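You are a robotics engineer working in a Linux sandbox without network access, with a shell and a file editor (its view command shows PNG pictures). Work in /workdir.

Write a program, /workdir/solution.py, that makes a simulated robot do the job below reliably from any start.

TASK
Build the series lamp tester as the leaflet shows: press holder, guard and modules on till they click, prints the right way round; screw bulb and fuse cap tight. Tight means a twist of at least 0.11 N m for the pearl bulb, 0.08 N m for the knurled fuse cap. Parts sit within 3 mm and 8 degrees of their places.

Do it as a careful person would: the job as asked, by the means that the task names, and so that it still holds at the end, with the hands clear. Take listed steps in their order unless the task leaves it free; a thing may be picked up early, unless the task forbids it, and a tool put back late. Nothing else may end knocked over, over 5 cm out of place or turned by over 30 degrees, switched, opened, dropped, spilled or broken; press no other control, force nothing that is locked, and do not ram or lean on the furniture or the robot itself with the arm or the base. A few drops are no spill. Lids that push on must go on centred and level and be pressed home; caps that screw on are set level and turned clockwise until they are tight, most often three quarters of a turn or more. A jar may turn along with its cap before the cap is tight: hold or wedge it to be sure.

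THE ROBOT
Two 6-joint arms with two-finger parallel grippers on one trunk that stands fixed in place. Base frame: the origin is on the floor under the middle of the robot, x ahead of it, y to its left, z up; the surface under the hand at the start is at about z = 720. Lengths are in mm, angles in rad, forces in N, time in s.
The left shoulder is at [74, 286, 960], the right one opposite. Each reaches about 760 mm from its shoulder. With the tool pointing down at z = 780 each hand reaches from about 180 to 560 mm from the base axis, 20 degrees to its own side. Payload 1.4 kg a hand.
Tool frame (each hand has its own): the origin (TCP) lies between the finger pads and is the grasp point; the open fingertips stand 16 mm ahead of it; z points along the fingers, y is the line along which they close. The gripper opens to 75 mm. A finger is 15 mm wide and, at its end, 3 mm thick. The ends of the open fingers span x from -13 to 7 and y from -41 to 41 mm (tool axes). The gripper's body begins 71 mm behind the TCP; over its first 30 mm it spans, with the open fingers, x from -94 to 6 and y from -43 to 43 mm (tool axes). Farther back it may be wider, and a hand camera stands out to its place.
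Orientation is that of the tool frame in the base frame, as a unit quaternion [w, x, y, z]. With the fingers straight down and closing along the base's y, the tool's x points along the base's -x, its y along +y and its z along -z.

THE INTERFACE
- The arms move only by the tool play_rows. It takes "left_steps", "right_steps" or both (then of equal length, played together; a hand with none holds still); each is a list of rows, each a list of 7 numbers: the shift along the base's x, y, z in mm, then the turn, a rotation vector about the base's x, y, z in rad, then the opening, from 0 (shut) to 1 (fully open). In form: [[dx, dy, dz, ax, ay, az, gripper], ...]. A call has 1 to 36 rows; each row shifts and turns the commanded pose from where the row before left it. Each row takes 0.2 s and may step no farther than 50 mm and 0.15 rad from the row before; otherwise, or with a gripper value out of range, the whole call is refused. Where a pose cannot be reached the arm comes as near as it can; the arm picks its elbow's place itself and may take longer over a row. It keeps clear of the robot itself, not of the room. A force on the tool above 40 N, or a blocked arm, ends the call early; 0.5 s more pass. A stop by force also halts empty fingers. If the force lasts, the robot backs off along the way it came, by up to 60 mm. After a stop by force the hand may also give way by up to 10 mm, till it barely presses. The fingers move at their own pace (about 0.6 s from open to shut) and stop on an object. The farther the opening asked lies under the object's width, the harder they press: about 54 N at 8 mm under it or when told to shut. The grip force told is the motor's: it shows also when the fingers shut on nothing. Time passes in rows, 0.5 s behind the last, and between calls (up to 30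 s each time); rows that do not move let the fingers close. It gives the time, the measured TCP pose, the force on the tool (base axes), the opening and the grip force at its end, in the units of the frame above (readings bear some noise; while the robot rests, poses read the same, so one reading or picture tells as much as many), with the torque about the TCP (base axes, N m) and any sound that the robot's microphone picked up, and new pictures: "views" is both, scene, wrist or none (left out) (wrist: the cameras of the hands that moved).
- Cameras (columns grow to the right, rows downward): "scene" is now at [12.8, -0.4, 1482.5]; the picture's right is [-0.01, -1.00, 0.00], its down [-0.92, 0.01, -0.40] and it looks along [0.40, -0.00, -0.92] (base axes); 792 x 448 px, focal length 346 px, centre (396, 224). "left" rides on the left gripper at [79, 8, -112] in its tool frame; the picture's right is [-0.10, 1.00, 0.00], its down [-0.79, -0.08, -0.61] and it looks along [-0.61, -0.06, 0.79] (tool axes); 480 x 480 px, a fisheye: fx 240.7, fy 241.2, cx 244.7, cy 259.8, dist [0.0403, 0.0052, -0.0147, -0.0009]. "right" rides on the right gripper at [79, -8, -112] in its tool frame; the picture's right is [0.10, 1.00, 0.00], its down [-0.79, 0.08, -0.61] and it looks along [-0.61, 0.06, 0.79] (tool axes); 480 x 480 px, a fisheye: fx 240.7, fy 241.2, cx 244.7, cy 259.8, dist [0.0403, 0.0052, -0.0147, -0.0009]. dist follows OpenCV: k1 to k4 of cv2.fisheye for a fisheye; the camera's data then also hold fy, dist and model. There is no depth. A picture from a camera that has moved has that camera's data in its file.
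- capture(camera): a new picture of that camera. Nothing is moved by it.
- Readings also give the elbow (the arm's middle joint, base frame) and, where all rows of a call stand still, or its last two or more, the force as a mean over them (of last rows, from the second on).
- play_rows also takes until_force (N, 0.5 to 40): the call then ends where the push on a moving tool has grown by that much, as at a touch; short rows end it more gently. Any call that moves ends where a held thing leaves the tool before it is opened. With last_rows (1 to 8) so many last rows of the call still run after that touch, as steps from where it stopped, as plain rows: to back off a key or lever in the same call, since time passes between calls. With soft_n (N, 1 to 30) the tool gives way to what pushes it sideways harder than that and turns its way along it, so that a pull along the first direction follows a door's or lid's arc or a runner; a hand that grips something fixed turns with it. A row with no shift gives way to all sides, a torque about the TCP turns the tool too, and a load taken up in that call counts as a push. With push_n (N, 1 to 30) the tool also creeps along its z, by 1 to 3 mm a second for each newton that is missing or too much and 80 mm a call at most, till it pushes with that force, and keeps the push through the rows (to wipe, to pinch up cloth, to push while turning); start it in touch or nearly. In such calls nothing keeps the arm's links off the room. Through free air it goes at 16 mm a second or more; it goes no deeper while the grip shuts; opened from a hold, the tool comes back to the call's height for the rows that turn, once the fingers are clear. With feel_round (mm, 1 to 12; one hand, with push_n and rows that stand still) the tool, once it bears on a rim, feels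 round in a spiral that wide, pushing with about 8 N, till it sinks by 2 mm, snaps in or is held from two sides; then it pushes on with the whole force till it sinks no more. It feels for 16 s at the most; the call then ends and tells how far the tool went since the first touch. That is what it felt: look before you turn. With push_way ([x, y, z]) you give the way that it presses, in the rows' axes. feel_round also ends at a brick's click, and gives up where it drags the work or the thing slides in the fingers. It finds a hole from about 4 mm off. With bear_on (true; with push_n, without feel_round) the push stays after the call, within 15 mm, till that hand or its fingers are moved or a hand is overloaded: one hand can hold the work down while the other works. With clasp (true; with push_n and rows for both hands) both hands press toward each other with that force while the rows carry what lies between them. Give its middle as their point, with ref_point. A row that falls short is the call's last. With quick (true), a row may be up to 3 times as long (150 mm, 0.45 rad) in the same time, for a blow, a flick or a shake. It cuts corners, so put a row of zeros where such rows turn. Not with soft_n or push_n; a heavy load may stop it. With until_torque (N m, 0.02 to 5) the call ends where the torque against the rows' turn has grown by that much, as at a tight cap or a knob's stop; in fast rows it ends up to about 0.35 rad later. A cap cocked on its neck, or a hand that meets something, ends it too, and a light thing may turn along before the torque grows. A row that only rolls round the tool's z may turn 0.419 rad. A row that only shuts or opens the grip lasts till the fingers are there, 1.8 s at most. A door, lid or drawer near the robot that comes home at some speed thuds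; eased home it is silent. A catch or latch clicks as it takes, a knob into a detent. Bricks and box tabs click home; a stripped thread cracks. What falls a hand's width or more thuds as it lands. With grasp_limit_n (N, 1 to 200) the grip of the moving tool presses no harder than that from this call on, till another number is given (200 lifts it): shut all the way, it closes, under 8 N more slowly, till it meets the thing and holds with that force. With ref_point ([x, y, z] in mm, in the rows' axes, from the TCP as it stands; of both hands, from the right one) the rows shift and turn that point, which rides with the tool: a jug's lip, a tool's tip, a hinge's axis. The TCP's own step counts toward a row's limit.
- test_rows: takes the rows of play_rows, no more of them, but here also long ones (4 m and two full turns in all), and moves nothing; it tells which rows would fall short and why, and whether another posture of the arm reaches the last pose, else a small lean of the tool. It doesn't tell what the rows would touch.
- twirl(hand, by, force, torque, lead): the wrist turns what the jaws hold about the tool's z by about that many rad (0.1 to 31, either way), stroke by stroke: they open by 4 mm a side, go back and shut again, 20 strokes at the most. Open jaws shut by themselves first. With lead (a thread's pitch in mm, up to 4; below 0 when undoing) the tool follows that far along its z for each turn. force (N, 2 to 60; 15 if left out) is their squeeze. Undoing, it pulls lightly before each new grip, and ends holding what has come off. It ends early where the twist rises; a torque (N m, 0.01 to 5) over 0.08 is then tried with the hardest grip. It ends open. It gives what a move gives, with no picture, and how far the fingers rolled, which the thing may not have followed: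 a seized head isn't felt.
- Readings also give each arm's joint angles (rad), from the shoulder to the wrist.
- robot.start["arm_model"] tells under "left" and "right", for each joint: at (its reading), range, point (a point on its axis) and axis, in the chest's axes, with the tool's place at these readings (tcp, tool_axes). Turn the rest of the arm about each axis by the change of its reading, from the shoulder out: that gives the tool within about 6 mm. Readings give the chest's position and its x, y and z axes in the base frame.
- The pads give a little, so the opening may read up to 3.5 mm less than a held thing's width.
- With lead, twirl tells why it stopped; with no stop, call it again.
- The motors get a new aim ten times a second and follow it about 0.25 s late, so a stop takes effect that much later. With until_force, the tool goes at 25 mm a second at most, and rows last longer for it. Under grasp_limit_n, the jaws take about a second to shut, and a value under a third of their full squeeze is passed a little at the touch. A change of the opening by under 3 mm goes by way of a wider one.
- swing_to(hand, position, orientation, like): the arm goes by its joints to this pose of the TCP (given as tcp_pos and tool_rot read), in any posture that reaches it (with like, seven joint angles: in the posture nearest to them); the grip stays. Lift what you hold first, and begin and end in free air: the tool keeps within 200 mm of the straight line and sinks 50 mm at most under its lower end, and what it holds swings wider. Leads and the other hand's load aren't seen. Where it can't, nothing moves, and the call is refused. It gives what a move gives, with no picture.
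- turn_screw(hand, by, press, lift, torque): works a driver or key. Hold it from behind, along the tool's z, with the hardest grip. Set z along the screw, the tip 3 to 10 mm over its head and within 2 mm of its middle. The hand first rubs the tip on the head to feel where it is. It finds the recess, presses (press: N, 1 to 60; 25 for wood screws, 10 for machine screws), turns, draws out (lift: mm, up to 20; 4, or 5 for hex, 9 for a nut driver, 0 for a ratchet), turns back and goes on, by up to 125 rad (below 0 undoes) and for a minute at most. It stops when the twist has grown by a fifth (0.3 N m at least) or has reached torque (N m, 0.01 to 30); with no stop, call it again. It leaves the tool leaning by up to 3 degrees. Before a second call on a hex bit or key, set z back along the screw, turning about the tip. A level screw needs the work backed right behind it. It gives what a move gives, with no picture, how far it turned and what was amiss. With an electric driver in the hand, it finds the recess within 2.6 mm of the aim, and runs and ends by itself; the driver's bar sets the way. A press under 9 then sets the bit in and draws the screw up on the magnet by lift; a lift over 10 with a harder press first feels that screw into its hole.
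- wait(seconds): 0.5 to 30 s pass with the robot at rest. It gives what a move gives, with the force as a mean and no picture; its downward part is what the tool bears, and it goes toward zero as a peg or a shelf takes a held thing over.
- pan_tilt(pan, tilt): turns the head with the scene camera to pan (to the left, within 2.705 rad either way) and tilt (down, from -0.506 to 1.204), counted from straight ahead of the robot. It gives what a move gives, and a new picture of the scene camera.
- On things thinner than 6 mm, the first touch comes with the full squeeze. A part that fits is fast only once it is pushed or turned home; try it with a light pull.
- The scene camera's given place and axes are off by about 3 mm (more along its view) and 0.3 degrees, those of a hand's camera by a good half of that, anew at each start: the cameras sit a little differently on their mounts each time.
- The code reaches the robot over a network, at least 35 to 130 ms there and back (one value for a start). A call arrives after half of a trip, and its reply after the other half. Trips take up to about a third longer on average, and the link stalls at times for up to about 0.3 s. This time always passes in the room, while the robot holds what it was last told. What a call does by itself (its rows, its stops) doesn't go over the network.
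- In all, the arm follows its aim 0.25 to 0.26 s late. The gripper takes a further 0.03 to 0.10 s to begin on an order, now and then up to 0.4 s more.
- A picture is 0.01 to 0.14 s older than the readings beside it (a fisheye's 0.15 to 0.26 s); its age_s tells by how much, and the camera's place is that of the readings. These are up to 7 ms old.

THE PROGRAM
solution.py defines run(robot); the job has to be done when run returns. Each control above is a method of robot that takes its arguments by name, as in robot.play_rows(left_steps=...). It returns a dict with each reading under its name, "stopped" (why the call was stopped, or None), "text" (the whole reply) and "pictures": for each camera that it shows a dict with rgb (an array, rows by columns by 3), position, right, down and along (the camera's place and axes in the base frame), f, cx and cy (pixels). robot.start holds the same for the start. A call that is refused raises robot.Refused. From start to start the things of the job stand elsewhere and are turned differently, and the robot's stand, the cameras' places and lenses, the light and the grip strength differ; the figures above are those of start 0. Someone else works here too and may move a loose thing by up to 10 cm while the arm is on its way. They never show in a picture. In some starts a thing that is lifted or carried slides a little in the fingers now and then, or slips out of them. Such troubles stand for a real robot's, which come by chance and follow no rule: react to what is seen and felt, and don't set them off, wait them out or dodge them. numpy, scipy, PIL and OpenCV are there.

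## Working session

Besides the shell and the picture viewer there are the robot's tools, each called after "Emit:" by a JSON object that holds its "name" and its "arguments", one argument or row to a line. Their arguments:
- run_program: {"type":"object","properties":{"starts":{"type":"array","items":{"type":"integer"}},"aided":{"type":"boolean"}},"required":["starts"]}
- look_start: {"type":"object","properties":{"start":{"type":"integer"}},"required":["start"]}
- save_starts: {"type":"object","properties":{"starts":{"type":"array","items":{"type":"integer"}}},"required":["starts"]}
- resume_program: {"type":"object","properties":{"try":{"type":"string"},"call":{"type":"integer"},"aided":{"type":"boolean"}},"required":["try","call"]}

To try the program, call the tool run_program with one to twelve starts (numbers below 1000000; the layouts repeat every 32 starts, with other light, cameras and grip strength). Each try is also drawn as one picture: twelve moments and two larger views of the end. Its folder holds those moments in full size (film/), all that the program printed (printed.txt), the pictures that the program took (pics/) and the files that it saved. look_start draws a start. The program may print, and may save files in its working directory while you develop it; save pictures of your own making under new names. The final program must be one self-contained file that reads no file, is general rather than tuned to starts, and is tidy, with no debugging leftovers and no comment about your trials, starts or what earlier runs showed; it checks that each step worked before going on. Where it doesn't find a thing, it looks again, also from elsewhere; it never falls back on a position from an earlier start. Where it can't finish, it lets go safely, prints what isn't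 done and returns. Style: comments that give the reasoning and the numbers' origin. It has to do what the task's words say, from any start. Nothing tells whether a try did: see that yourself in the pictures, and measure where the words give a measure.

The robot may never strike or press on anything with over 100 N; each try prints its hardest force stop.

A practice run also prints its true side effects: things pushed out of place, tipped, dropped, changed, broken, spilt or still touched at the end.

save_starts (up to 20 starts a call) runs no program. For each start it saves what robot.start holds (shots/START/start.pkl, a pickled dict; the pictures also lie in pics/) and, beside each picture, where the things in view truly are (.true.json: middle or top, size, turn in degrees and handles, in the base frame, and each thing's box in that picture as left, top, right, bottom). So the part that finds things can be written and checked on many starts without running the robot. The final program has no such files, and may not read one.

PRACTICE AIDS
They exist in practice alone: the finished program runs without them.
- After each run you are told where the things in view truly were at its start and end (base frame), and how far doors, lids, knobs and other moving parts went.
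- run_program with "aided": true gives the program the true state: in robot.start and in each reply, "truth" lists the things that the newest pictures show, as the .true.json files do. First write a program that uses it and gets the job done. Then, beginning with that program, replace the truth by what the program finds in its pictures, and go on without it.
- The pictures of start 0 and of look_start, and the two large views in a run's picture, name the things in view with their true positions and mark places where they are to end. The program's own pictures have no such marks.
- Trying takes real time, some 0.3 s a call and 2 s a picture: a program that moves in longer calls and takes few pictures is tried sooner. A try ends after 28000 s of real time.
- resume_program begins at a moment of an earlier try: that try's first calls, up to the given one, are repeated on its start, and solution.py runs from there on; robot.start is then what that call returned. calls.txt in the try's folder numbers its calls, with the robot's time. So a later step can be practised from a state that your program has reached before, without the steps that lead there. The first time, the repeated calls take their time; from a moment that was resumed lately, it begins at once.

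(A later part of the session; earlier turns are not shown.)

```bash
cd /workdir && cat src/p0_head.py src/p1_shapes.py src/p2_kit.py src/p3_see.py
```

```text
"""Builds the series lamp tester with two soft arms and their hand cameras.

The arms' readings are off by millimetres and degrees, while the parts fit with half a
millimetre of play.  So everything is measured in the hands' pictures, by fitting the edges of
simple solids, and a part is always measured against the case in one and the same picture.

Lengths are in mm, angles in rad; a pose is a 4 x 4 matrix in the base frame unless told otherwise.
"""
import copy
import itertools
from contextlib import suppress
from dataclasses import dataclass, field, replace
from functools import cached_property, lru_cache

import cv2
import numpy as np
from scipy import ndimage
from scipy.spatial.transform import Rotation


class Trouble(Exception):
    """A step did not go as planned; the job looks again and makes a new plan."""


# ---------------------------------------------------------------------------------- geometry

X, Y, Z = np.eye(3)
DOWN = np.diag([-1., 1, -1])        # the tool straight down, its camera on the robot's side


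def rot(vector):
    return cv2.Rodrigues(np.asarray(vector, float))[0]


def pose(place=(0, 0, 0), axes=np.eye(3)):
    T = np.eye(4)
    T[:3, :3], T[:3, 3] = axes, place
    return T


def turn(vector):
    return pose(axes=rot(vector))


def inv(T):
    return pose(-T[:3, :3].T @ T[:3, 3], T[:3, :3].T)


def carry(T, points):
    return np.asarray(points, float) @ T[:3, :3].T + T[:3, 3]


def up(T, height):
    return pose(Z * height) @ T


def gap(A, B):
    """The shift and the rotation vector that take pose B to pose A."""
    return np.r_[A[:3, 3] - B[:3, 3], Rotation.from_matrix(A[:3, :3] @ B[:3, :3].T).as_rotvec()]


def nudge(T, step):
    """Undoes gap: T shifted, and turned about its own origin."""
    return pose(T[:3, 3] + step[:3], rot(step[3:6]) @ T[:3, :3])


def alike(A, B, shift, angle):
    return np.all(abs(A[:3, 3] - B[:3, 3]) < shift) and np.all(abs(gap(A, B)[3:]) < angle)


def yaw_of(T):
    return np.arctan2(T[1, 0], T[0, 0])


def upright(T):
    return T[2, 2] > .98


def unit(v):
    return v / (np.linalg.norm(v, axis=-1, keepdims=True) + 1e-12)


def tool(place, yaw=0., tilt=0.):
    """A tool pose whose fingers lean away from the robot by tilt."""
    return pose(place, rot(Z * yaw) @ rot(-Y * tilt) @ DOWN)


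# -------------------------------------------------------------------------------- kinematics

# Taken from the robot's arm model.  With all joints at zero the upper arm stands upright, the
# forearm is level and the tool points down.  Each link leads from one joint to the next.
SIDE = {'left': 1, 'right': -1}
JOINT_AXES = np.array([Z, Y, Y, Y, X, Z])
LINKS = np.array([[20, 0, 0], [0, 0, 264], [245, 0, 60], [0, 0, -74], [0, 0, 0], [-44, 0, -166.3]])
JOINT_LOW = np.array([-2.4, -1.5, -1.2, -3.0, -1.45, -1.98])
JOINT_HIGH = np.array([2.4, 2.0, 1.4, -0.07, 1.45, 1.98])


def shoulder(hand):
    return np.array([60., 300 * SIDE[hand], 960])


def chain(hand, joints):
    """The tool's pose, and each joint's place and axis."""
    place, axes, places, turns = shoulder(hand), np.eye(3), [], []
    for axis, link, angle in zip(JOINT_AXES, LINKS, joints):
        places.append(place)
        turns.append(axes @ axis)
        axes = axes @ rot(axis * angle)
        place = place + axes @ link
    return pose(place, axes @ DOWN), np.array(places), np.array(turns)


def forward(hand, joints):
    return chain(hand, joints)[0]


def jacobian(hand, joints):
    T, places, axes = chain(hand, joints)
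    return np.vstack([np.cross(axes, T[:3, 3] - places).T, axes.T])


def inverse(hand, T):
    """The joints (elbow up) for a pose or an array of poses; NaN where it is out of reach."""
    R = T[..., :3, :3] @ DOWN
    wrist = T[..., :3, 3] - R @ LINKS[5] - shoulder(hand)
    swing = np.arctan2(wrist[..., 1], wrist[..., 0])
    cos, sin = np.cos(swing)[..., None], np.sin(swing)[..., None]
    ahead, aside = cos * R[..., 0, :] + sin * R[..., 1, :], cos * R[..., 1, :] - sin * R[..., 0, :]
    pitch = np.arctan2(ahead[..., 2], R[..., 2, 2])
    out = np.hypot(wrist[..., 0], wrist[..., 1]) - LINKS[0, 0] - LINKS[3, 2] * np.sin(pitch)
    rise = wrist[..., 2] - LINKS[3, 2] * np.cos(pitch)
    upper, fore, span = LINKS[1, 2], np.linalg.norm(LINKS[2]), np.hypot(out, rise)
    with np.errstate(invalid='ignore'):
        lift = np.arccos((upper ** 2 + span ** 2 - fore ** 2) / (2 * upper * span))
        drop = np.arccos((fore ** 2 + span ** 2 - upper ** 2) / (2 * fore * span))
    lean = np.pi / 2 - np.arctan2(rise, out) - lift
    elbow = np.arctan2(LINKS[2, 2], LINKS[2, 0]) + lift + drop - np.pi / 2
    return np.stack([swing, lean, elbow, pitch - lean - elbow, np.arcsin(np.clip(-aside[..., 2], -1, 1)),
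                     np.arctan2(aside[..., 0], aside[..., 1])], -1)


# ------------------------------------------------------------------------------------ shapes

@lru_cache(None)
def outline(size, step):
    """Points round a circle (one size) or a rectangle (two), and their outward normals."""
    if len(size) == 1:
        count = max(12, int(np.pi * size[0] / step))
        angle = (np.arange(count) + .5) * 2 * np.pi / count
        normals = np.outer(np.cos(angle), X) + np.outer(np.sin(angle), Y)
        return normals * size[0] / 2, normals
    sides = []
    for out, along, (depth, length) in ((X, Y, size), (-X, Y, size), (Y, X, size[::-1]), (-Y, X, size[::-1])):
        reach = length / 2 - min(2, length / 4)                     # corners are blurred: keep off them
        row = np.outer(np.linspace(-reach, reach, max(2, int(length / step))), along)
        sides.append((row + out * depth / 2, 0 * row + out))
    return np.concatenate(sides, 1)


@dataclass
class Solid:
    """An upright box (two sizes) or cylinder (one size).  With no height it is a flat mark.

    rims tells which outlines show in pictures: t(op), b(ottom), s(ides); 'ball' makes it a ball.
    Its edges are rounded with the radius bevel.
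    """
    size: tuple
    low: float
    high: float
    colour: str
    rims: str = 'tbs'
    bevel: float = 0.
    frame: np.ndarray = field(default_factory=pose)

    def hull(self):
        """Points round the solid's top and bottom, whose convex hull it is."""
        ring = outline(self.size, self.size[0] / 6)[0]
        if len(self.size) == 2:
            ring = np.vstack([ring, [(i * self.size[0], j * self.size[1], 0) for i in (-.5, .5) for j in (-.5, .5)]])
        if self.rims == 'ball':
            rings = [ring * np.cos(a) + Z * (self.low + self.size[0] * (1 + np.sin(a)) / 2)
                     for a in np.linspace(-np.pi / 2, np.pi / 2, 9)]
        else:
            rings = [ring + Z * self.low, ring + Z * self.high]
        return carry(self.frame, np.vstack(rings))

    def distance(self, points):
        """About how far outside the solid the points lie; negative inside."""
        local = (points - self.frame[:3, 3]) @ self.frame[:3, :3]
        x, y, z = local[..., 0], local[..., 1], local[..., 2] - (self.low + self.high) / 2
        if self.rims == 'ball':
            return np.sqrt(x * x + y * y + z * z) - self.size[0] / 2
        beyond = [abs(z) - (self.high - self.low) / 2]
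        beyond += [np.hypot(x, y) - self.size[0] / 2] if len(self.size) == 1 else [abs(x) - self.size[0] / 2, abs(y) - self.size[1] / 2]
        if self.bevel:
            return np.sqrt(sum(np.maximum(b + self.bevel, 0) ** 2 for b in beyond)) - self.bevel
        return np.max(beyond, 0)

    def edges(self, eye, step):
        """The silhouette seen from eye: runs of points, each with its tangent and a direction out of the solid."""
        eye = carry(inv(self.frame), eye)
        size = tuple(length - 2 * self.bevel for length in self.size)       # the core that the bevel is wrapped round
        low, high, radius = self.low + self.bevel, self.high - self.bevel, size[0] / 2
        ring, normals = outline(size, step)
        found = []
        if self.rims == 'ball':
            middle = Z * (low + radius)
            toward, near = unit(eye - middle), radius / np.linalg.norm(eye - middle)
            across = unit(np.cross(toward, [0, 1, .01]))
            normals = normals[:, :2] @ [across, np.cross(toward, across)]
            found.append((middle + radius * (near * toward + np.sqrt(1 - near ** 2) * normals),
                          np.cross(toward, normals), normals))
        elif self.low == self.high:
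            if eye[2] > high:
                found.append((ring + Z * high, np.cross(Z, normals), normals))
        else:
            facing = np.sum((eye - ring) * normals, 1) > 0
            for rim, height, out in (('t', high, Z), ('b', low, -Z)):
                if rim in self.rims:
                    pick = facing != ((eye - Z * height) @ out > 0)
                    found.append((ring[pick] + Z * height, np.cross(Z, normals[pick]), normals[pick] + out))
            if 's' in self.rims:
                if len(size) == 1:
                    half = np.arccos(min(1, radius / np.hypot(*eye[:2])))
                    corners = [radius * rot(Z * side * half) @ unit(eye * [1, 1, 0]) for side in (-1, 1)]
                else:
                    a, b = size[0] / 2, size[1] / 2
                    corners = [np.array([i * a, j * b, 0]) for i in (-1, 1) for j in (-1, 1)
                               if (i * eye[0] > a) != (j * eye[1] > b)]
                heights = np.arange(low + 1, high - .9, step)
                found += [(corner + np.outer(heights, Z), Z, unit(corner)) for corner in corners]
        runs = []
        for points, tangents, outward in found:
            across = unit(np.cross(tangents, points - eye))
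            across *= np.sign(np.sum(across * outward, -1, keepdims=True))
            run = np.stack(np.broadcast_arrays(points + self.bevel * across, tangents, across), 1) @ self.frame[:3, :3].T
            run[:, 0] += self.frame[:3, 3]
            runs.append(run)
        return runs


def mark(size, place, colour, turned=(0, 0, 0)):
    return Solid(size, 0, 0, colour, frame=pose(place, rot(turned)))


def placed(shape, T):
    """A shape is a list of solids; this one stands at pose T."""
    return [replace(solid, frame=T @ solid.frame) for solid in shape]


def hull(shape):
    return np.vstack([solid.hull() for solid in shape])


def distance(shape, points):
    nearest = np.full(points.shape[:-1], np.inf)
    for solid in shape:
        if solid.high > solid.low:
            nearest = np.minimum(nearest, solid.distance(points))
    return nearest


def hidden(shape, points, eye):
    """Which points the shape hides from the eye.  The red guard is an open cage and hides none."""
    rays = points[..., None, :] + unit(eye - points)[..., None, :] * 1.5 * 1.21 ** np.arange(24)[:, None]
    return (distance([solid for solid in shape if solid.colour != 'red'], rays) < -.05).any(-1)


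# ----------------------------------------------------------------------------------- the kit

# The kit's measures were taken from pictures of it.  A part's origin is the middle of its foot;
# the case's is the middle of its panel.  Both have x pointing away from whoever reads the print.
TABLE = 720.
PANEL = 770.
PAD_TOP = {'left pad': 744., 'right pad': 736.}


@dataclass(eq=False)
class Part:
    name: str
    shape: list
    seat: tuple             # its foot in the case's frame, when it is home
    mouth: float            # how high over the seat its foot stays if it misses the way in
    play: float             # how far off centre the mouth still takes it
    holds: tuple            # for each place to hold it: how low the fingertips may go from above, how high
    #                         from below, and its width there (along its x and y, or the diameter)
    squeeze: float = 200    # grip force; 200 is all there is
    hole: tuple = ()        # its hole in the panel
    light: tuple = ()       # points of its print that are lighter than those opposite them
    press: tuple = ()       # where fingertips may press it on: the height, and by how much they open less than its width
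    thread: tuple = ()      # pitch, turns to the stop, twist to stop at, grip force that slips at about twice that
    sunk: float = 0         # how deep it may stand in a hole of its pad
    over: float = 0         # how far it must come straight down to its mouth

    @property
    def round(self):
        return len(self.shape[0].size) == 1

    @property
    def middle(self):
        return Z * max(solid.high for solid in self.shape) / 2

    @property
    def symmetry(self):
        """The turns about its own axis that make no difference to it."""
        count = 24 if self.round else 1 if self.light else 2
        return np.array([turn(Z * 2 * np.pi * k / count) for k in range(count)])

    @cached_property
    def rests(self):
        """The poses in which it can lie on a level surface with its middle over the origin; upright first."""
        points, found = hull(self.shape) - self.middle, {(0, 0, 1): pose()}
        tilts = np.radians(np.arange(0, 360, 2))
        for axis in (Y,) if self.round else (Y, X):
            heights = np.array([-carry(turn(axis * tilt), points)[:, 2].min() for tilt in tilts])
            stable = heights == ndimage.minimum_filter(heights, 15, mode='wrap')
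            for tilt, height in zip(tilts[stable], heights[stable]):
                if tilt <= np.pi or not self.round:
                    T = pose(Z * height) @ turn(axis * tilt) @ pose(-self.middle)
                    found.setdefault(tuple(T[2, :3].round(1)), T)
        return list(found.values())

    def stances(self, step, tumbled):
        """Its upright rest, or all its rests, at every yaw that makes a difference, step degrees apart."""
        return [turn(Z * np.radians(yaw)) @ rest for rest in self.rests[:None if tumbled else 1]
                for yaw in np.arange(0, 360 / (len(self.symmetry) if abs(rest[2, 2]) > .99 else 1), step)]


PARTS = [
    Part('voltmeter',
         [Solid((29.1, 43.7), .9, 22, 'dark', 'bs'), Solid((35.7, 49.8), 22, 33.6, 'dark', bevel=.7),
          mark((24, 44.5), (3, 0, 33.5), 'print')],
         seat=(30, -22, -22), mouth=22, play=1.0, holds=((23.5, 31, (36, 50)),), hole=(31, 45),
         light=((12, 12, 33.5), (12.5, 0, 33.5), (12, -12, 33.5)), press=(33, 10)),
    Part('switch',
         [Solid((26.2, 20.5), 1, 22, 'dark', 'bs'), Solid((31.8, 25.7), 21.8, 30.7, 'dark', bevel=.9),
          mark((21.9, 15.9), (-.4, 0, 32.9), 'green', Y * -.104)],
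         seat=(-33, 2, -22), mouth=22, play=1.0, holds=((23.5, 30, (32, 26)),), hole=(28, 22),
         light=((-6.8, 3, 32.2), (-6.8, -3, 32.2), (6, 0, 33.6), (7.5, 0, 33.7)), press=(30.7, 6)),
    Part('outlet',
         [Solid((22.4, 43.5), 1, 22, 'dark', 'bs'), Solid((28.8, 49.8), 21.3, 30.2, 'white', bevel=.5),
          mark((6.1, 7), (0, 8.3, 30.3), 'dark'), mark((6.1, 7), (0, -8.3, 30.3), 'dark')],
         seat=(-33, -66, -22), mouth=22, play=1.0, holds=((23.5, 29, (29, 50)),), hole=(24, 45), press=(30.2, 10)),
    Part('fuse',
         [Solid((6,), 5.8, 25.6, 'beige', ''), Solid((6,), 0, 32, 'metal')],
         seat=(33, -88, -12), mouth=22, play=.8, holds=((23, 30, (6,)),), sunk=13),
    Part('fuse cap',
         [Solid((17.2,), 0, 3, 'dark', 'bs'), Solid((21.8,), 2.2, 21.5, 'dark', bevel=3.1)],
         seat=(33, -88, 4), mouth=16, play=1.3, holds=((8, 19, (22,)),), thread=(1.6, 3, .13, 28)),
    Part('lamp holder',
         [Solid((34,), 0, 18, 'white', 'bs'), Solid((57.6,), 18.1, 24.7, 'white', bevel=1.4),
          Solid((48.8,), 23.4, 31.6, 'white', 'ts', 1), Solid((39.5,), 28, 58.2, 'white', 'ts', 1.6),
          mark((27.9,), (0, 0, 57.4), 'brass')],
         seat=(12, 68, -18), mouth=18, play=1.1, holds=((39, 52, (40,)), (14, 28, (57.6,))), hole=(35,),
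         press=(58, 9)),
    Part('bulb',
         [Solid((26.2,), 3.4, 20, 'metal', 'bs'), Solid((10,), 0, 3.4, 'metal', ''), Solid((33,), 27, 40, 'white', ''),
          Solid((44.6,), 30.2, 74.8, 'white', 'ball')],
         seat=(12, 68, 16), mouth=24, play=1.3, holds=((42, 62, (44,)),), squeeze=20, thread=(3.6, 2.5, .17, 14),
         sunk=21),
    Part('guard',
         [Solid((54.4,), .2, 10, 'red', 'bs'), Solid((54.7,), 42.2, 51, 'red', 'bs'),
          Solid((54.6,), 74.7, 88.2, 'red'), mark((15.8,), (0, 0, 100.2), 'red')],
         seat=(12, 68, 5), mouth=8, play=1.2, holds=((73, 52, (54,)),), squeeze=35, press=(101, 46), over=78),
]

CASE = [Solid((130, 230), -24, 0, 'cream', 't'), Solid((126, 226), TABLE - PANEL, -24, 'dark', ''),
        mark((130, 230), (0, 0, 0), 'cream')]
FUSE_TUBE = Solid((12.7,), 1, 10, 'dark', 'ts', frame=pose((33, -88, 0)))
PAD = [Solid((184, 164), -24, 0, 'pink', ''), mark((181, 161), (0, 0, 0), 'pink')]
# An A3 card that leans back; its origin is the middle of its lower edge.
LEAFLET = [Solid((297, 420), -120, 0, 'white', '', frame=turn(-Y * 1.1) @ pose(X * 148.5)),
           Solid((297, 420), 0, 0, 'white', '', frame=turn(-Y * 1.1) @ pose(X * 148.5))]


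# ---------------------------------------------------------------------------------- pictures

# Where a colour meets its surroundings, this mix of red, green and blue falls from inside to
# outside.  The other colours may be lighter or darker than what is behind them.
TONES = {'dark': (-1 / 3, -1 / 3, -1 / 3), 'print': (1 / 3, 1 / 3, 1 / 3), 'red': (1, -.6, -.4),
         'pink': (1, -.8, -.2), 'green': (-.5, 1, -.2), 'brass': (0, -.3, -.7)}
# A finger's corners in the tool's frame, y counted from its pad.
FINGER = np.array([(7, 0, 16), (7, 3, 16), (-4, 0, 16), (-4, 3, 16), (8, 24, -52),
                   (12, 24, -72), (12, 0, -72), (-62, 0, -72), (-62, 20, -72)], float)


def mount(hand):
    """The hand camera's pose in the tool's frame, as the robot gives it."""
    side = SIDE[hand]
    axes = [[-.0975 * side, -.7871, -.609], [.9952, -.0771 * side, -.0597 * side], [0, -.612, .7908]]
    return pose((79.2, 7.7 * side, -112.3), Rotation.from_matrix(axes).as_matrix())


def sample(image, pixels, how=cv2.INTER_LINEAR):
    flat = pixels.reshape(-1, 2).astype(np.float32)
    grid = np.pad(flat, ((0, 1024 - len(flat) % 1024), (0, 0))).reshape(-1, 1024, 2)    # remap wants rows
    found = cv2.remap(image, grid, None, how).reshape((-1,) + image.shape[2:])
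    return found[:len(flat)].reshape(pixels.shape[:-1] + image.shape[2:])


def spread(image, size):
    return cv2.dilate(image.astype(np.float32), np.ones((size, size), np.uint8))


class View:
    """A picture of a hand's fisheye, with the joint readings at which it was taken."""

    def __init__(self, picture, hand, joints, opening, rig):
        self.lens, self.hand, self.joints = picture, hand, joints
        self.rgb = cv2.GaussianBlur(picture['rgb'].astype(np.float32), (0, 0), .6)
        self.camera = rig.camera(hand, joints)
        self.free = np.zeros(self.rgb.shape[:2], np.uint8)          # 1 where the room shows
        cv2.circle(self.free, (int(picture['cx']), int(picture['cy'])), 262, 1, -1)     # the lens's circle
        self.free[:3] = self.free[:, :3] = self.free[:, -3:] = 0
        self.free[326:, 68:422] = 0                                 # the gripper's body
        for side in (-1, 1):
            finger = carry(self.camera @ inv(rig.mount(hand)), (FINGER + Y * opening / 2) * [1, side, 1])
            self.free[self.silhouette(finger, 2)] = 0

    @cached_property
    def shades(self):
        """Logarithms of lightness, of red over green, and of blue over green."""
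        red, green, blue = cv2.split(np.log(self.rgb + 6))
        return np.dstack([(red + green + blue) / 3, red - green, blue - green])

    def colours(self, table):
        """Masks of the kit's colours.  They are judged against the table's shade, which cancels the camera's cast."""
        light, red, blue = cv2.split(self.shades - table)
        pale, dark = (light > -.6) & (red < .3), (light < -.4) & (abs(red) < .35)
        masks = {'dark': dark, 'white': pale, 'metal': red < .3, 'print': pale, 'red': red > .55,
                 'green': (red < -.1) | (light > 0), 'brass': dark | (blue < -.2), 'beige': (blue < .03) | dark,
                 'pink': (red > .25) & (red < .6) & (blue > -.02), 'cream': (red - blue > .12) & pale}
        return {name: spread(mask, 3).astype(np.uint8) for name, mask in masks.items()}

    @cached_property
    def strokes(self):
        """For eight directions of the normal: how well an edge like that passes by each pixel."""
        tones = (800 * np.log(self.rgb + 20)).astype(np.float32)
        slopes = [cv2.Sobel(tones, cv2.CV_32F, *order, scale=1 / 8) for order in ((1, 0), (0, 1))]
        strongest = np.hypot(*slopes).argmax(2)[..., None]
        dx, dy = (np.take_along_axis(slope, strongest, 2)[..., 0] for slope in slopes)
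        # An edge rises by 3 % a pixel somewhere; grain stays under half of that.
        edge = (cv2.Canny(dx.astype(np.int16), dy.astype(np.int16), 14, 26, L2gradient=True) > 0) * self.free
        return np.array([cv2.GaussianBlur(spread(edge * np.cos(np.arctan2(dy, dx) - k * np.pi / 8) ** 4, 3), (0, 0), .7)
                         for k in range(8)])

    @cached_property
    def busy(self):
        """Where edges lie so close together that no bare surface shows between them."""
        return cv2.morphologyEx((self.strokes.max(0) > .5).astype(np.uint8), cv2.MORPH_CLOSE, np.ones((19, 19), np.uint8))

    def project(self, points):
        local, lens = carry(inv(self.camera), points), self.lens
        radius = np.hypot(local[..., 0], local[..., 1]) + 1e-9
        angle = np.arctan2(radius, local[..., 2])
        bent = angle * np.polyval(np.r_[lens['dist'][::-1], 1], np.minimum(angle ** 2, 2))
        return local[..., :2] * (bent / radius)[..., None] * [lens['f'], lens['fy']] + [lens['cx'], lens['cy']]

    def slopes(self, points):
        """How the points' pixels move with them: an array of 2 x 3 matrices."""
        return np.stack([self.project(points + .1 * axis) - self.project(points) for axis in (X, Y, Z)], -1) / .1

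    def sees(self, pixels):
        return sample(self.free, pixels, cv2.INTER_NEAREST) > 0

    def silhouette(self, points, margin=0):
        mask = np.zeros_like(self.free)
        cv2.fillConvexPoly(mask, cv2.convexHull(np.round(self.project(points)).astype(np.int32)), 1)
        return spread(mask, 2 * margin + 1) > 0

    def without(self, shape, margin=3):
        """The same picture with this shape masked out."""
        view = copy.copy(self)
        for solid in shape:
            if solid.high > solid.low:
                view.free = view.free * ~self.silhouette(solid.hull(), margin)
        return view

    def edges(self, shape, T, scenery=(), spacing=3.):
        """The shape's edge points in sight: places, pixels, outward normals there, and colours."""
        eye = carry(inv(T), self.camera[:3, 3])
        step = round(spacing * np.linalg.norm(eye) / self.lens['f'], 1)
        runs = [(run, solid.colour) for solid in shape for run in solid.edges(eye, step)]
        edges = np.concatenate([run for run, _ in runs] + [np.zeros((0, 3, 3))])
        colours = np.array([colour for run, colour in runs for _ in run])
        points = carry(T, edges[:, 0])
        pixels = self.project(points)
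        along, out = (self.project(carry(T, edges[:, 0] + .1 * edges[:, k])) - pixels for k in (1, 2))
        normals = unit(along[:, ::-1] * [-1, 1])
        normals *= np.sign(np.sum(normals * out, 1))[:, None]
        keep = ~hidden(shape, edges[:, 0], eye) & ~hidden(scenery, points, self.camera[:3, 3])
        return points[keep], pixels[keep], normals[keep], colours[keep]

    def nearest_edges(self, pixels, normals, tones, reach):
        """For each point: how far along its normal the picture's edge lies, and its strength."""
        steps = np.arange(-reach - 1.5, reach + 1.51, .5)
        line = pixels[:, None] + normals[:, None] * steps[:, None]
        along = normals[:, None, ::-1] * [-1, 1]
        profile = sum(sample(self.rgb, line + k * along) for k in (-1, 0, 1)) / 3
        fall = profile[:, :-4] - profile[:, 4:]
        fall = np.where(tones.any(1)[:, None], np.sum(fall * tones[:, None], 2), np.linalg.norm(fall, axis=2) / 1.7)
        before, here, after, steps = fall[:, :-2], fall[:, 1:-1], fall[:, 2:], steps[3:-3]
        peak = (here >= before) & (here > after) & (here > 0) & self.sees(line[:, 3:-3])
        merit = np.where(peak, np.sqrt(abs(here)) * np.exp(-.5 * (steps / reach) ** 2), 0)
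        best = np.arange(len(pixels)), merit.argmax(1)
        a, b, c = before[best], here[best], after[best]
        return steps[best[1]] + .25 * (a - c) / np.minimum(a - 2 * b + c, -1e-6), np.where(merit[best] > 0, b, 0)


@dataclass
class Fit:
    pose: np.ndarray
    score: float = 0.       # the share of the shape's edge points that lie on an edge of the picture
    count: int = 0
    cov: np.ndarray = None


def doubt(sigmas, axes=np.eye(3)):
    """The covariance of a pose whose shifts and turns along these axes have such deviations."""
    both = np.kron(np.eye(2), axes)
    return both @ np.diag(np.square(sigmas)) @ both.T


def fit_fuse(view, shape, guess, cov, scenery):
    """The fuse has mirror ends and next to no edges, but nothing near it is as yellow as its body.

    So the patch that the body should cover, less a blurred copy, is slid over the picture's yellowness.
    """
    body, eye = shape[0], view.camera[:3, 3]
    ring, normals = outline(body.size, .6)
    points = carry(guess, ring + Z * np.arange(body.low + .2, body.high, .4)[:, None, None])
    facing = np.maximum(0, np.sum(unit(eye - points) * (normals @ guess[:3, :3].T), -1))
    facing *= ~hidden(scenery, points, eye) & view.sees(view.project(points))
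    if facing.sum() < 10:
        return Fit(guess)
    middle = np.average(points, (0, 1), facing[..., None] + 0 * points)
    centre, slope = view.project(middle), view.slopes(middle)
    patch = np.histogram2d(*(view.project(points) - centre).reshape(-1, 2).T[::-1], np.arange(-24.5, 25), weights=facing.ravel())[0]
    patch = ndimage.gaussian_filter(np.minimum(patch / np.median(patch[patch > 0]), 1), 1.2).astype(np.float32)
    patch -= ndimage.gaussian_filter(patch, 3)
    yellow = -sample(view.shades[..., 2], centre + grid(range(-34, 35), range(-34, 35))[..., 1::-1])
    likeness = cv2.resize(cv2.matchTemplate(yellow, patch, cv2.TM_CCORR) / np.sum(patch ** 2), None, fx=10, fy=10, interpolation=cv2.INTER_CUBIC)
    shifts = (grid(range(210), range(210))[..., 1::-1] - 104.5) / 10
    J = np.c_[slope, np.cross(middle - guess[:3, 3], slope)]
    weight = np.linalg.inv(J @ cov @ J.T + .3 ** 2 * np.eye(2))
    best = np.unravel_index(np.where(np.sum(shifts @ weight * shifts, -1) < 4 ** 2, likeness, -1).argmax(), likeness.shape)
    # In the fingers or in its pad the body is yellower than its surroundings by 0.35 to 0.7.
    return Fit(nudge(guess, cov @ J.T @ weight @ shifts[best]), min(1, likeness[best] / .45), 50)


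def fit(view, shape, guess, cov, reaches=(6, 4, 3, 2, 2), start=None, scenery=(), spacing=3):
    """Moves the shape from guess, as far as cov makes likely, till its edges lie on the picture's.

    A seventh unknown tells by how many pixels blur makes light things seem to grow.
    """
    if shape[0].colour == 'beige':
        return fit_fuse(view, shape, guess, cov, scenery)
    T, bloom = guess if start is None else start, 0.
    prior = np.diag(np.r_[np.zeros(6), .3 ** -2])
    prior[:6, :6] = np.linalg.inv(cov)
    for reach in reaches:
        found = view.edges(shape, T, scenery, spacing)
        points, pixels, normals, colours = (values[view.sees(found[1])] for values in found)
        if len(points) < 8:
            return Fit(T)
        tones = np.array([TONES.get(colour, (0, 0, 0)) for colour in colours])
        offsets, strength = view.nearest_edges(pixels, normals, tones, reach)
        slope = np.einsum('ni,nij->nj', normals, view.slopes(points))
        J = np.c_[slope, np.cross(points - T[:3, 3], slope), (colours == 'print') * 1. - (colours == 'dark')]
        offsets -= J[:, 6] * bloom
        step, strayed = np.zeros(7), np.r_[gap(T, guess), bloom]
        for scale in np.geomspace(reach, max(.6, reach / 5), 6):        # outliers count less and less
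            weights = np.clip(strength / 10, 0, 1) * (strength > 2) / (1 + ((offsets - J @ step) / scale) ** 2) ** 2 / .7 ** 2
            normal = J.T @ (J * weights[:, None]) + prior
            step = np.linalg.solve(normal, J.T @ (weights * offsets) - prior @ strayed)
        T, bloom = nudge(T, step), bloom + step[6]
    on_edge = (abs(offsets - J @ step) < 1) & (strength > 3)
    return Fit(T, on_edge.mean(), len(points), np.linalg.inv(normal)[:6, :6])


def best_fit(view, shape, guess, cov, starts, scenery=(), spacing=3):
    """A fit from the most promising of several starting poses."""
    rough = max((fit(view, shape, guess, cov, (9, 6, 3), start, scenery, spacing) for start in starts),
                key=lambda found: found.score * min(found.count, 20))
    return fit(view, shape, guess, cov, (3, 2, 2), rough.pose, scenery)


def grid(xs, ys, z=0.):
    return np.stack(np.meshgrid(xs, ys, [z], indexing='ij'), -1)[:, :, 0].astype(float)
```

```bash
cd /workdir && cat src/p4_rig.py src/p5_bench.py
```

```text
# ------------------------------------------------------------------------------- calibration

LANDMARKS = ('case', 'left pad', 'right pad', 'leaflet')


class Rig:
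    """A Kalman filter over all that is unknown but steady.

    For each arm it holds six joint offsets and the camera's shift on its mount; for each
    landmark its place and yaw.  Every picture of a landmark ties them together.
    """

    def __init__(self):
        self.state = np.zeros(18 + 4 * len(LANDMARKS))
        self.cov = np.eye(len(self.state)) * 1.6 ** 2               # the mounts' stated error
        for hand in SIDE:
            # The readings are off by degrees but only by millimetres, so the offsets largely cancel.
            known = np.eye(6) / .045 ** 2
            for x, y, z in ((400, 0, 800), (400, 300, 800), (280, 200, 950)):
                J = jacobian(hand, inverse(hand, tool((x, y * SIDE[hand], z), 0, .3)))[:3]
                known += J.T @ J / 7. ** 2
            span = self.span(hand)[:6]
            self.cov[np.ix_(span, span)] = np.linalg.inv(known)

    @staticmethod
    def span(name):
        if name in SIDE:
            return np.arange(9) + 9 * list(SIDE).index(name)
        return np.arange(4) + 18 + 4 * LANDMARKS.index(name)

    def offsets(self, hand):
        return self.state[self.span(hand)[:6]]

    def mount(self, hand):
        return mount(hand) @ pose(self.state[self.span(hand)[6:]])

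    def camera(self, hand, joints):
        return forward(hand, joints + self.offsets(hand)) @ self.mount(hand)

    def landmark(self, name):
        *place, yaw = self.state[self.span(name)]
        return pose(place, rot(Z * yaw))

    def put(self, name, T):
        """Forgets what was known of a landmark and takes T for a rough guess."""
        span = self.span(name)
        self.state[span] = *T[:3, 3], yaw_of(T)
        self.cov[span] = self.cov[:, span] = 0
        self.cov[span, span] = np.square([20, 20, .3, .1])

    def age(self, hand):
        """Allows for change since the last picture: the arm sags by its posture, and the loose case creeps."""
        for span, sigmas in ((self.span(hand)[:6], .001), (self.span('case'), [.4, .4, 0, .002])):
            self.cov[span, span] += np.square(sigmas)

    def linearise(self, view, name, seen):
        """How far the landmark as seen from the camera lies from its place, and the slope of that."""
        def miss(change):
            rig = copy.copy(self)
            rig.state = self.state + change
            return gap(rig.camera(view.hand, view.joints) @ seen, rig.landmark(name))
        error, slope = miss(0), np.zeros((6, len(self.state)))
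        for k in np.r_[self.span(view.hand), self.span(name)]:
            slope[:, k] = (miss(1e-4 * np.eye(len(self.state))[k]) - error) / 1e-4
        return error, slope

    def expect(self, view, name):
        """The covariance of where this view shows the landmark."""
        slope = self.linearise(view, name, inv(view.camera) @ self.landmark(name))[1]
        return slope @ self.cov @ slope.T + doubt([1.5, 1.5, 1.5, .005, .005, .006])

    def learn(self, view, name, found):
        # The gears have play; a pad's bevelled edges are less sure still.
        noise = found.cov + doubt([.7, .7, .7, .002, .002, .004]) * (1 if name == 'case' else 5)
        seen, before = inv(view.camera) @ found.pose, self.state
        for _ in range(3):
            error, slope = self.linearise(view, name, seen)
            gain = self.cov @ slope.T @ np.linalg.inv(slope @ self.cov @ slope.T + noise)
            self.state = before - gain @ (error + slope @ (before - self.state))
        self.cov = self.cov - gain @ slope @ self.cov
        view.camera = self.camera(view.hand, view.joints)


# --------------------------------------------------------------------------------- the bench

class Bench:
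    """What is known of the things on the table, and the ways of finding them in pictures."""

    def __init__(self):
        self.rig = Rig()
        self.table_shade = {}       # for each hand's camera
        self.found = []             # the landmarks that have been seen
        self.fitted = []            # the parts that are in the case
        self.loose = {}             # the poses of those that stand or lie about
        self.let_down = []          # (part, place) where a close look did not find it

    def shape(self, landmark):
        if landmark != 'case':
            return LEAFLET if landmark == 'leaflet' else PAD
        shape = CASE + [FUSE_TUBE]
        for part in PARTS:
            if part in self.fitted:
                shape += placed(part.shape, pose(part.seat))
            elif part.hole:
                shape.append(mark(part.hole, part.seat[:2] + (0,), 'dark'))
        return shape

    @lru_cache(16)
    def colours(self, view):
        return view.colours(self.table_shade[view.hand])

    def fixtures(self, but=None):
        return [solid for name in self.found if name != but for solid in placed(self.shape(name), self.rig.landmark(name))]

    def parts(self, but=None):
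        return [solid for part, T in self.loose.items() if part is not but for solid in placed(part.shape, T)]

    def seat(self, part):
        return self.rig.landmark('case') @ pose(part.seat)

    def over_seat(self, part):
        """How high the part stands over its seat; infinite if it is elsewhere."""
        offset = gap(self.loose[part], self.seat(part))[:3] if part in self.loose else np.full(3, np.inf)
        return offset[2] if np.hypot(*offset[:2]) < 5 else np.inf

    def entered(self, part):
        return self.over_seat(part) < part.mouth - 3

    def floor(self, points):
        """The height of the table, pad or panel under each point."""
        height = np.full(points.shape[:-1], TABLE)
        for name in set(self.found) - {'leaflet'}:
            T = self.rig.landmark(name)
            height[self.shape(name)[0].distance(carry(inv(T), points) * [1, 1, 0] - Z) < 0] = T[2, 3]
        return height

    def sight(self, view, name, least=.4):
        """Fits a landmark near where it is expected, if at least that share of it is in sight."""
        view.camera = self.rig.camera(view.hand, view.joints)
        shape, guess, cov = self.shape(name), self.rig.landmark(name), self.rig.expect(view, name)
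        view = view.without(self.parts() + (self.fixtures(but=name) if name == 'leaflet' else []))
        scenery = self.fixtures(but=name) if 'pad' in name else ()
        if view.sees(view.edges(shape, guess, scenery)[1]).sum() < least * len(view.edges(shape, guess)[1]) + 20:
            return Fit(guess)
        shifts = [np.arange(-n, n + 1) * 16 for n in np.minimum(np.sqrt(np.diag(cov)[:2]) // 7, 2)]
        return best_fit(view, shape, guess, cov, [pose(shift) @ guess for shift in grid(*shifts).reshape(-1, 3)], scenery, 7)

    def track(self, view, name, least=.4):
        """Learns from the landmark if the view shows it where it is expected.  Returns its pose in that view, or None."""
        found = self.sight(view, name, least)
        if found.score < .75:
            return None
        seen = inv(view.camera) @ found.pose
        self.rig.learn(view, name, found)
        return view.camera @ seen

    def rough_place(self, views, masks, name, places, yaws):
        """The pose at which the landmark's face best covers the masks, with a margin round it that doesn't."""
        def votes(points):
            pixels = [view.project(points) for view in views]
            # A miss weighs three hits, or poses that put more of it in sight would win.
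            return sum(view.sees(p) * (4. * sample(mask, p, cv2.INTER_NEAREST) - 3) for view, mask, p in zip(views, masks, pixels))
        face = self.shape(name)[0]
        inside = carry(face.frame, grid(*(np.linspace(-.45, .45, 6) * size for size in face.size)).reshape(-1, 3))
        margin = carry(face.frame, outline(tuple(np.add(face.size, 36)), sum(face.size) / 14)[0])
        places = places[votes(places + inside.mean(0)) > 0]
        if not len(places):
            return None
        merits = np.array([votes(places[:, None] + carry(turn(Z * yaw), inside)).mean(1)
                           - votes(places[:, None] + carry(turn(Z * yaw), margin)).mean(1) for yaw in yaws])
        yaw, place = np.unravel_index(merits.argmax(), merits.shape)
        return pose(places[place], rot(Z * yaws[yaw]))

    def find_landmarks(self, views):
        """Finds the case, the pads beside it and the leaflet behind it, and calibrates the arms on them."""
        for hand in set(SIDE) - set(self.table_shade):
            pixels = [(view, view.project(grid(range(250, 700, 10), range(-480, 481, 10), TABLE)))
                      for view in views if view.hand == hand]
            self.table_shade[hand] = np.median(np.vstack([sample(view.shades, p)[view.sees(p)] for view, p in pixels]), 0)
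        self.found = []
        for name in LANDMARKS:
            x, y, _ = self.rig.landmark('case')[:3, 3]
            xs, ys, height, yaws = {
                'case': ((330, 720), (-350, 350), PANEL, range(-45, 46, 5)),
                'left pad': ((280, 720), (y + 150, 600), PAD_TOP['left pad'], range(-85, 91, 7)),
                'right pad': ((280, 720), (-600, y - 150), PAD_TOP['right pad'], range(-85, 91, 7)),
                'leaflet': ((x + 70, x + 350), (y - 300, y + 300), TABLE, range(-24, 25, 4))}[name]
            if name == 'leaflet':           # it has the wall's colour, but is full of drawings
                masks = [view.busy for view in views]
                open_views = [view.without(self.fixtures()) for view in views]
            else:
                masks = [self.colours(view)[self.shape(name)[0].colour] for view in views]
                open_views = views
            places = grid(np.arange(*xs, 12), np.arange(*ys, 12), height).reshape(-1, 3)
            T = self.rough_place(open_views, masks, name, places, np.radians(yaws))
            if T is None:
                continue
            self.rig.put(name, T)
            if name == 'leaflet':           # it is only kept clear of, so its best picture will do
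                found, view = max(((self.sight(view, name), view) for view in views), key=lambda pair: pair[0].score)
                if found.score > .6:
                    self.rig.learn(view, name, found)
                self.found.append(name)
                continue
            # The fullest views come first; the others get a second turn once those have narrowed things down.
            waiting = sorted(views, key=lambda view: -view.sees(view.edges(self.shape(name), T)[1]).sum())
            for least in (.6, .35):
                waiting = [view for view in waiting if self.track(view, name, least) is None]
            if len(waiting) < len(views):
                self.found.append(name)
            for view in views:
                view.camera = self.rig.camera(view.hand, view.joints)

    def bare(self, view, tumbled):
        """The view with all masked out that known things account for, but for the tops that a part may be on."""
        view = view.without(self.parts(), 6)
        known = np.zeros_like(view.free, bool)
        for name in reversed(self.found):           # the leaflet stands behind the rest
            shape = placed(self.shape(name), self.rig.landmark(name))
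            known |= view.silhouette(hull(shape[:2]), 7)
            if 'pad' in name or (name == 'case' and tumbled):
                inner = outline(tuple(np.subtract(shape[0].size, 14)), 10)[0]
                known &= ~view.silhouette(carry(shape[0].frame, inner))
        view.free = view.free * ~known
        return view

    def spots(self, views, colour, tumbled):
        """Places 30 mm apart at which most views show something unknown of this colour."""
        points = grid(np.arange(210, 750, 3), np.arange(-570, 570, 3))
        points[..., 2] = self.floor(points)
        seen = filled = 0
        for view in views:
            pixels = view.project(points + 6 * Z)
            near = np.linalg.norm(points - view.camera[:3, 3], axis=-1) < 480
            clear = self.bare(view, tumbled).sees(pixels) & near
            seen += clear
            filled += clear * sample(spread(view.busy * self.colours(view)[colour], 5), pixels, cv2.INTER_NEAREST)
        active = filled > .7 * seen
        tiles, counts = np.unique(np.c_[np.argwhere(active) // 10, points[active][:, 2]], axis=0, return_counts=True)
        return [np.r_[points[int(i) * 10, int(j) * 10, :2] + 13.5, z] for i, j, z in tiles[counts > 2]]

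    def match(self, views, part, T, scenery, slack=21):
        """Slides the part about pose T.  Returns the best share of its edges that has an edge of the
        picture on it and the right colour inside, and where that is.
        """
        shifts = grid(*[np.arange(-slack, slack + 1, 3)] * 2)
        middle, total, weight = carry(T, part.middle), 0, 0
        for view in views:
            _, pixels, normals, names = view.edges(part.shape, T, scenery)
            slide = view.project(middle + shifts) - view.project(middle)
            slide, on, inside = (p.round().astype(int) @ [1, view.free.shape[1]]        # indices into a flat picture
                                 for p in (slide[..., None, :], pixels, pixels - 1.5 * normals))
            way = np.round(np.arctan2(normals[:, 1], normals[:, 0]) * 8 / np.pi).astype(int) % 8
            free = view.free.take(slide + on, mode='clip')
            hits = view.strokes.take(slide + on + way * view.free.size, mode='clip') * free
            for name in set(names):
                hits[..., names == name] *= self.colours(view)[name].take(slide + inside[names == name], mode='clip')
            total += hits.sum(-1) / (len(pixels) + 1)
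            weight += free.sum(-1) / (len(pixels) + 1)
        merit = total / (weight + .25)          # what is barely in sight must not win by luck
        best = np.unravel_index(merit.argmax(), merit.shape)
        return merit[best], pose(shifts[best]) @ T

    def guesses(self, views, part, spot, tumbled):
        """Tries each way in which the part could stand or lie near the spot: merit, pose, views and scenery."""
        scenery = [solid for solid in self.fixtures() + self.parts() if solid.distance(spot) < 80]
        views = [view for view in views if view.sees(view.project(spot + 15 * Z))
                 and not hidden(scenery, spot + 15 * Z, view.camera[:3, 3])]
        views = sorted(views, key=lambda view: np.linalg.norm(view.camera[:3, 3] - spot))[:3]
        poses = part.stances(15, tumbled)
        if part.sunk and spot[2] > TABLE + 5 and spot[2] < PANEL - 5:       # on a pad
            poses = poses + [pose(-Z * part.sunk)]
        return [self.match(views, part, pose(spot) @ T, scenery) + (views, scenery) for T in poses if views]

    def refine(self, views, part, T, scenery):
        """Fits the part in each view.  Returns the share of all edge points that fit, and the best pose."""
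        options = []
        # A fallen part may lean on something, but that has to fit clearly better than lying flat.
        for rise, tilt, trust in ((2, .01, 1), (4, .15, .87))[:1 if T[2, 2] > .999 else 2]:
            cov = doubt([4, 4, rise, tilt, tilt, .15])
            fits = [fit(view, part.shape, T, cov, (5, 4, 3, 2), scenery=scenery, spacing=2) for view in views]
            good = [found.score * found.count for found in fits]
            options.append((trust * sum(good) / (sum(found.count for found in fits) + 10), fits[np.argmax(good)].pose))
        return max(options, key=lambda option: option[0])

    def trust(self, views, part, T):
        """Clutter fits any small shape, while a true part has a bare band round it.  A find that has misled counts less."""
        points = carry(T, hull(part.shape))
        bands = [view.silhouette(points, 14) & ~view.silhouette(points, 5) & (view.free > 0) for view in views]
        clutter = sum(np.sum(view.strokes[:, band].max(0) > .5) for view, band in zip(views, bands)) / (np.sum(bands) + 1)
        misled = sum(other is part and np.linalg.norm(place - T[:3, 3]) < 15 for other, place in self.let_down)
        return (1 - clutter) ** 2 * .6 ** misled

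    def search(self, views, part, tumbled=False, near=Z, reach=np.inf):
        """Looks for the part within reach of a place.  Returns how sure the best find is (0 to 1), and its pose."""
        self.loose.pop(part, None)
        guesses = [guess for spot in self.spots(views, part.shape[0].colour, tumbled)
                   if np.linalg.norm((spot - near)[:2]) < reach for guess in self.guesses(views, part, spot, tumbled)]
        distinct = []
        for merit, T, nearest, scenery in sorted(guesses, key=lambda guess: -guess[0]):
            if len(distinct) == 100:
                break
            if distance(scenery, carry(T, part.middle)) > -1 and not any(alike(T, other[1], 8, .4) for other in distinct):
                distinct.append((merit * self.trust(nearest, part, T), T, nearest, scenery))
        finds = [(0, None)]
        for merit, T, nearest, scenery in sorted(distinct, key=lambda guess: -guess[0])[:8]:
            if merit > max(sure for sure, _ in finds):
                share, T = self.refine(nearest, part, T, scenery)
                finds.append((merit * share, T))
        return max(finds, key=lambda find: find[0])

    def depth(self, view, part, seat):
        """How high the view shows the part over its seat; None if it is not in its mouth."""
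        starts = [up(seat, height) for height in np.arange(0, part.mouth + 1, 4)]
        found = best_fit(view, part.shape, seat, doubt([.4, .4, 8, .004, .004, .01]), starts, self.fixtures())
        # An empty hole has edges enough for a fit, but not the part's colours inside them.
        merit = self.match([view], part, found.pose, self.fixtures(), slack=0)[0]
        #@ dbg('check', part, found.pose, f'{found.score:.2f}/{found.count} merit {merit:.2f} {g6(gap(found.pose, seat))}')
        return gap(found.pose, seat)[2] if found.score * merit > .24 else None       # parts give over 0.3, holes under 0.2

    def contrast(self, view, part, T):
        """By how much the part's print at pose T is lighter where it should be than opposite there."""
        pixels = view.project(carry(T, np.array(part.light) * np.array([[[1, 1, 1]], [[-1, -1, 1]]])))
        light, dark = sample(view.shades, pixels)[..., 0]
        return np.mean((light - dark) * view.sees(pixels).all(0))

    def turn_right(self, view, part, T):
        """The upright part's pose, turned half round if its print says so."""
        poses = [fit(view, part.shape, T @ turn(Z * yaw), doubt([2, 2, 2, .01, .01, .05]), (3, 2, 2)).pose for yaw in (0, np.pi)]
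        return max(poses, key=lambda T: self.contrast(view, part, T))
```

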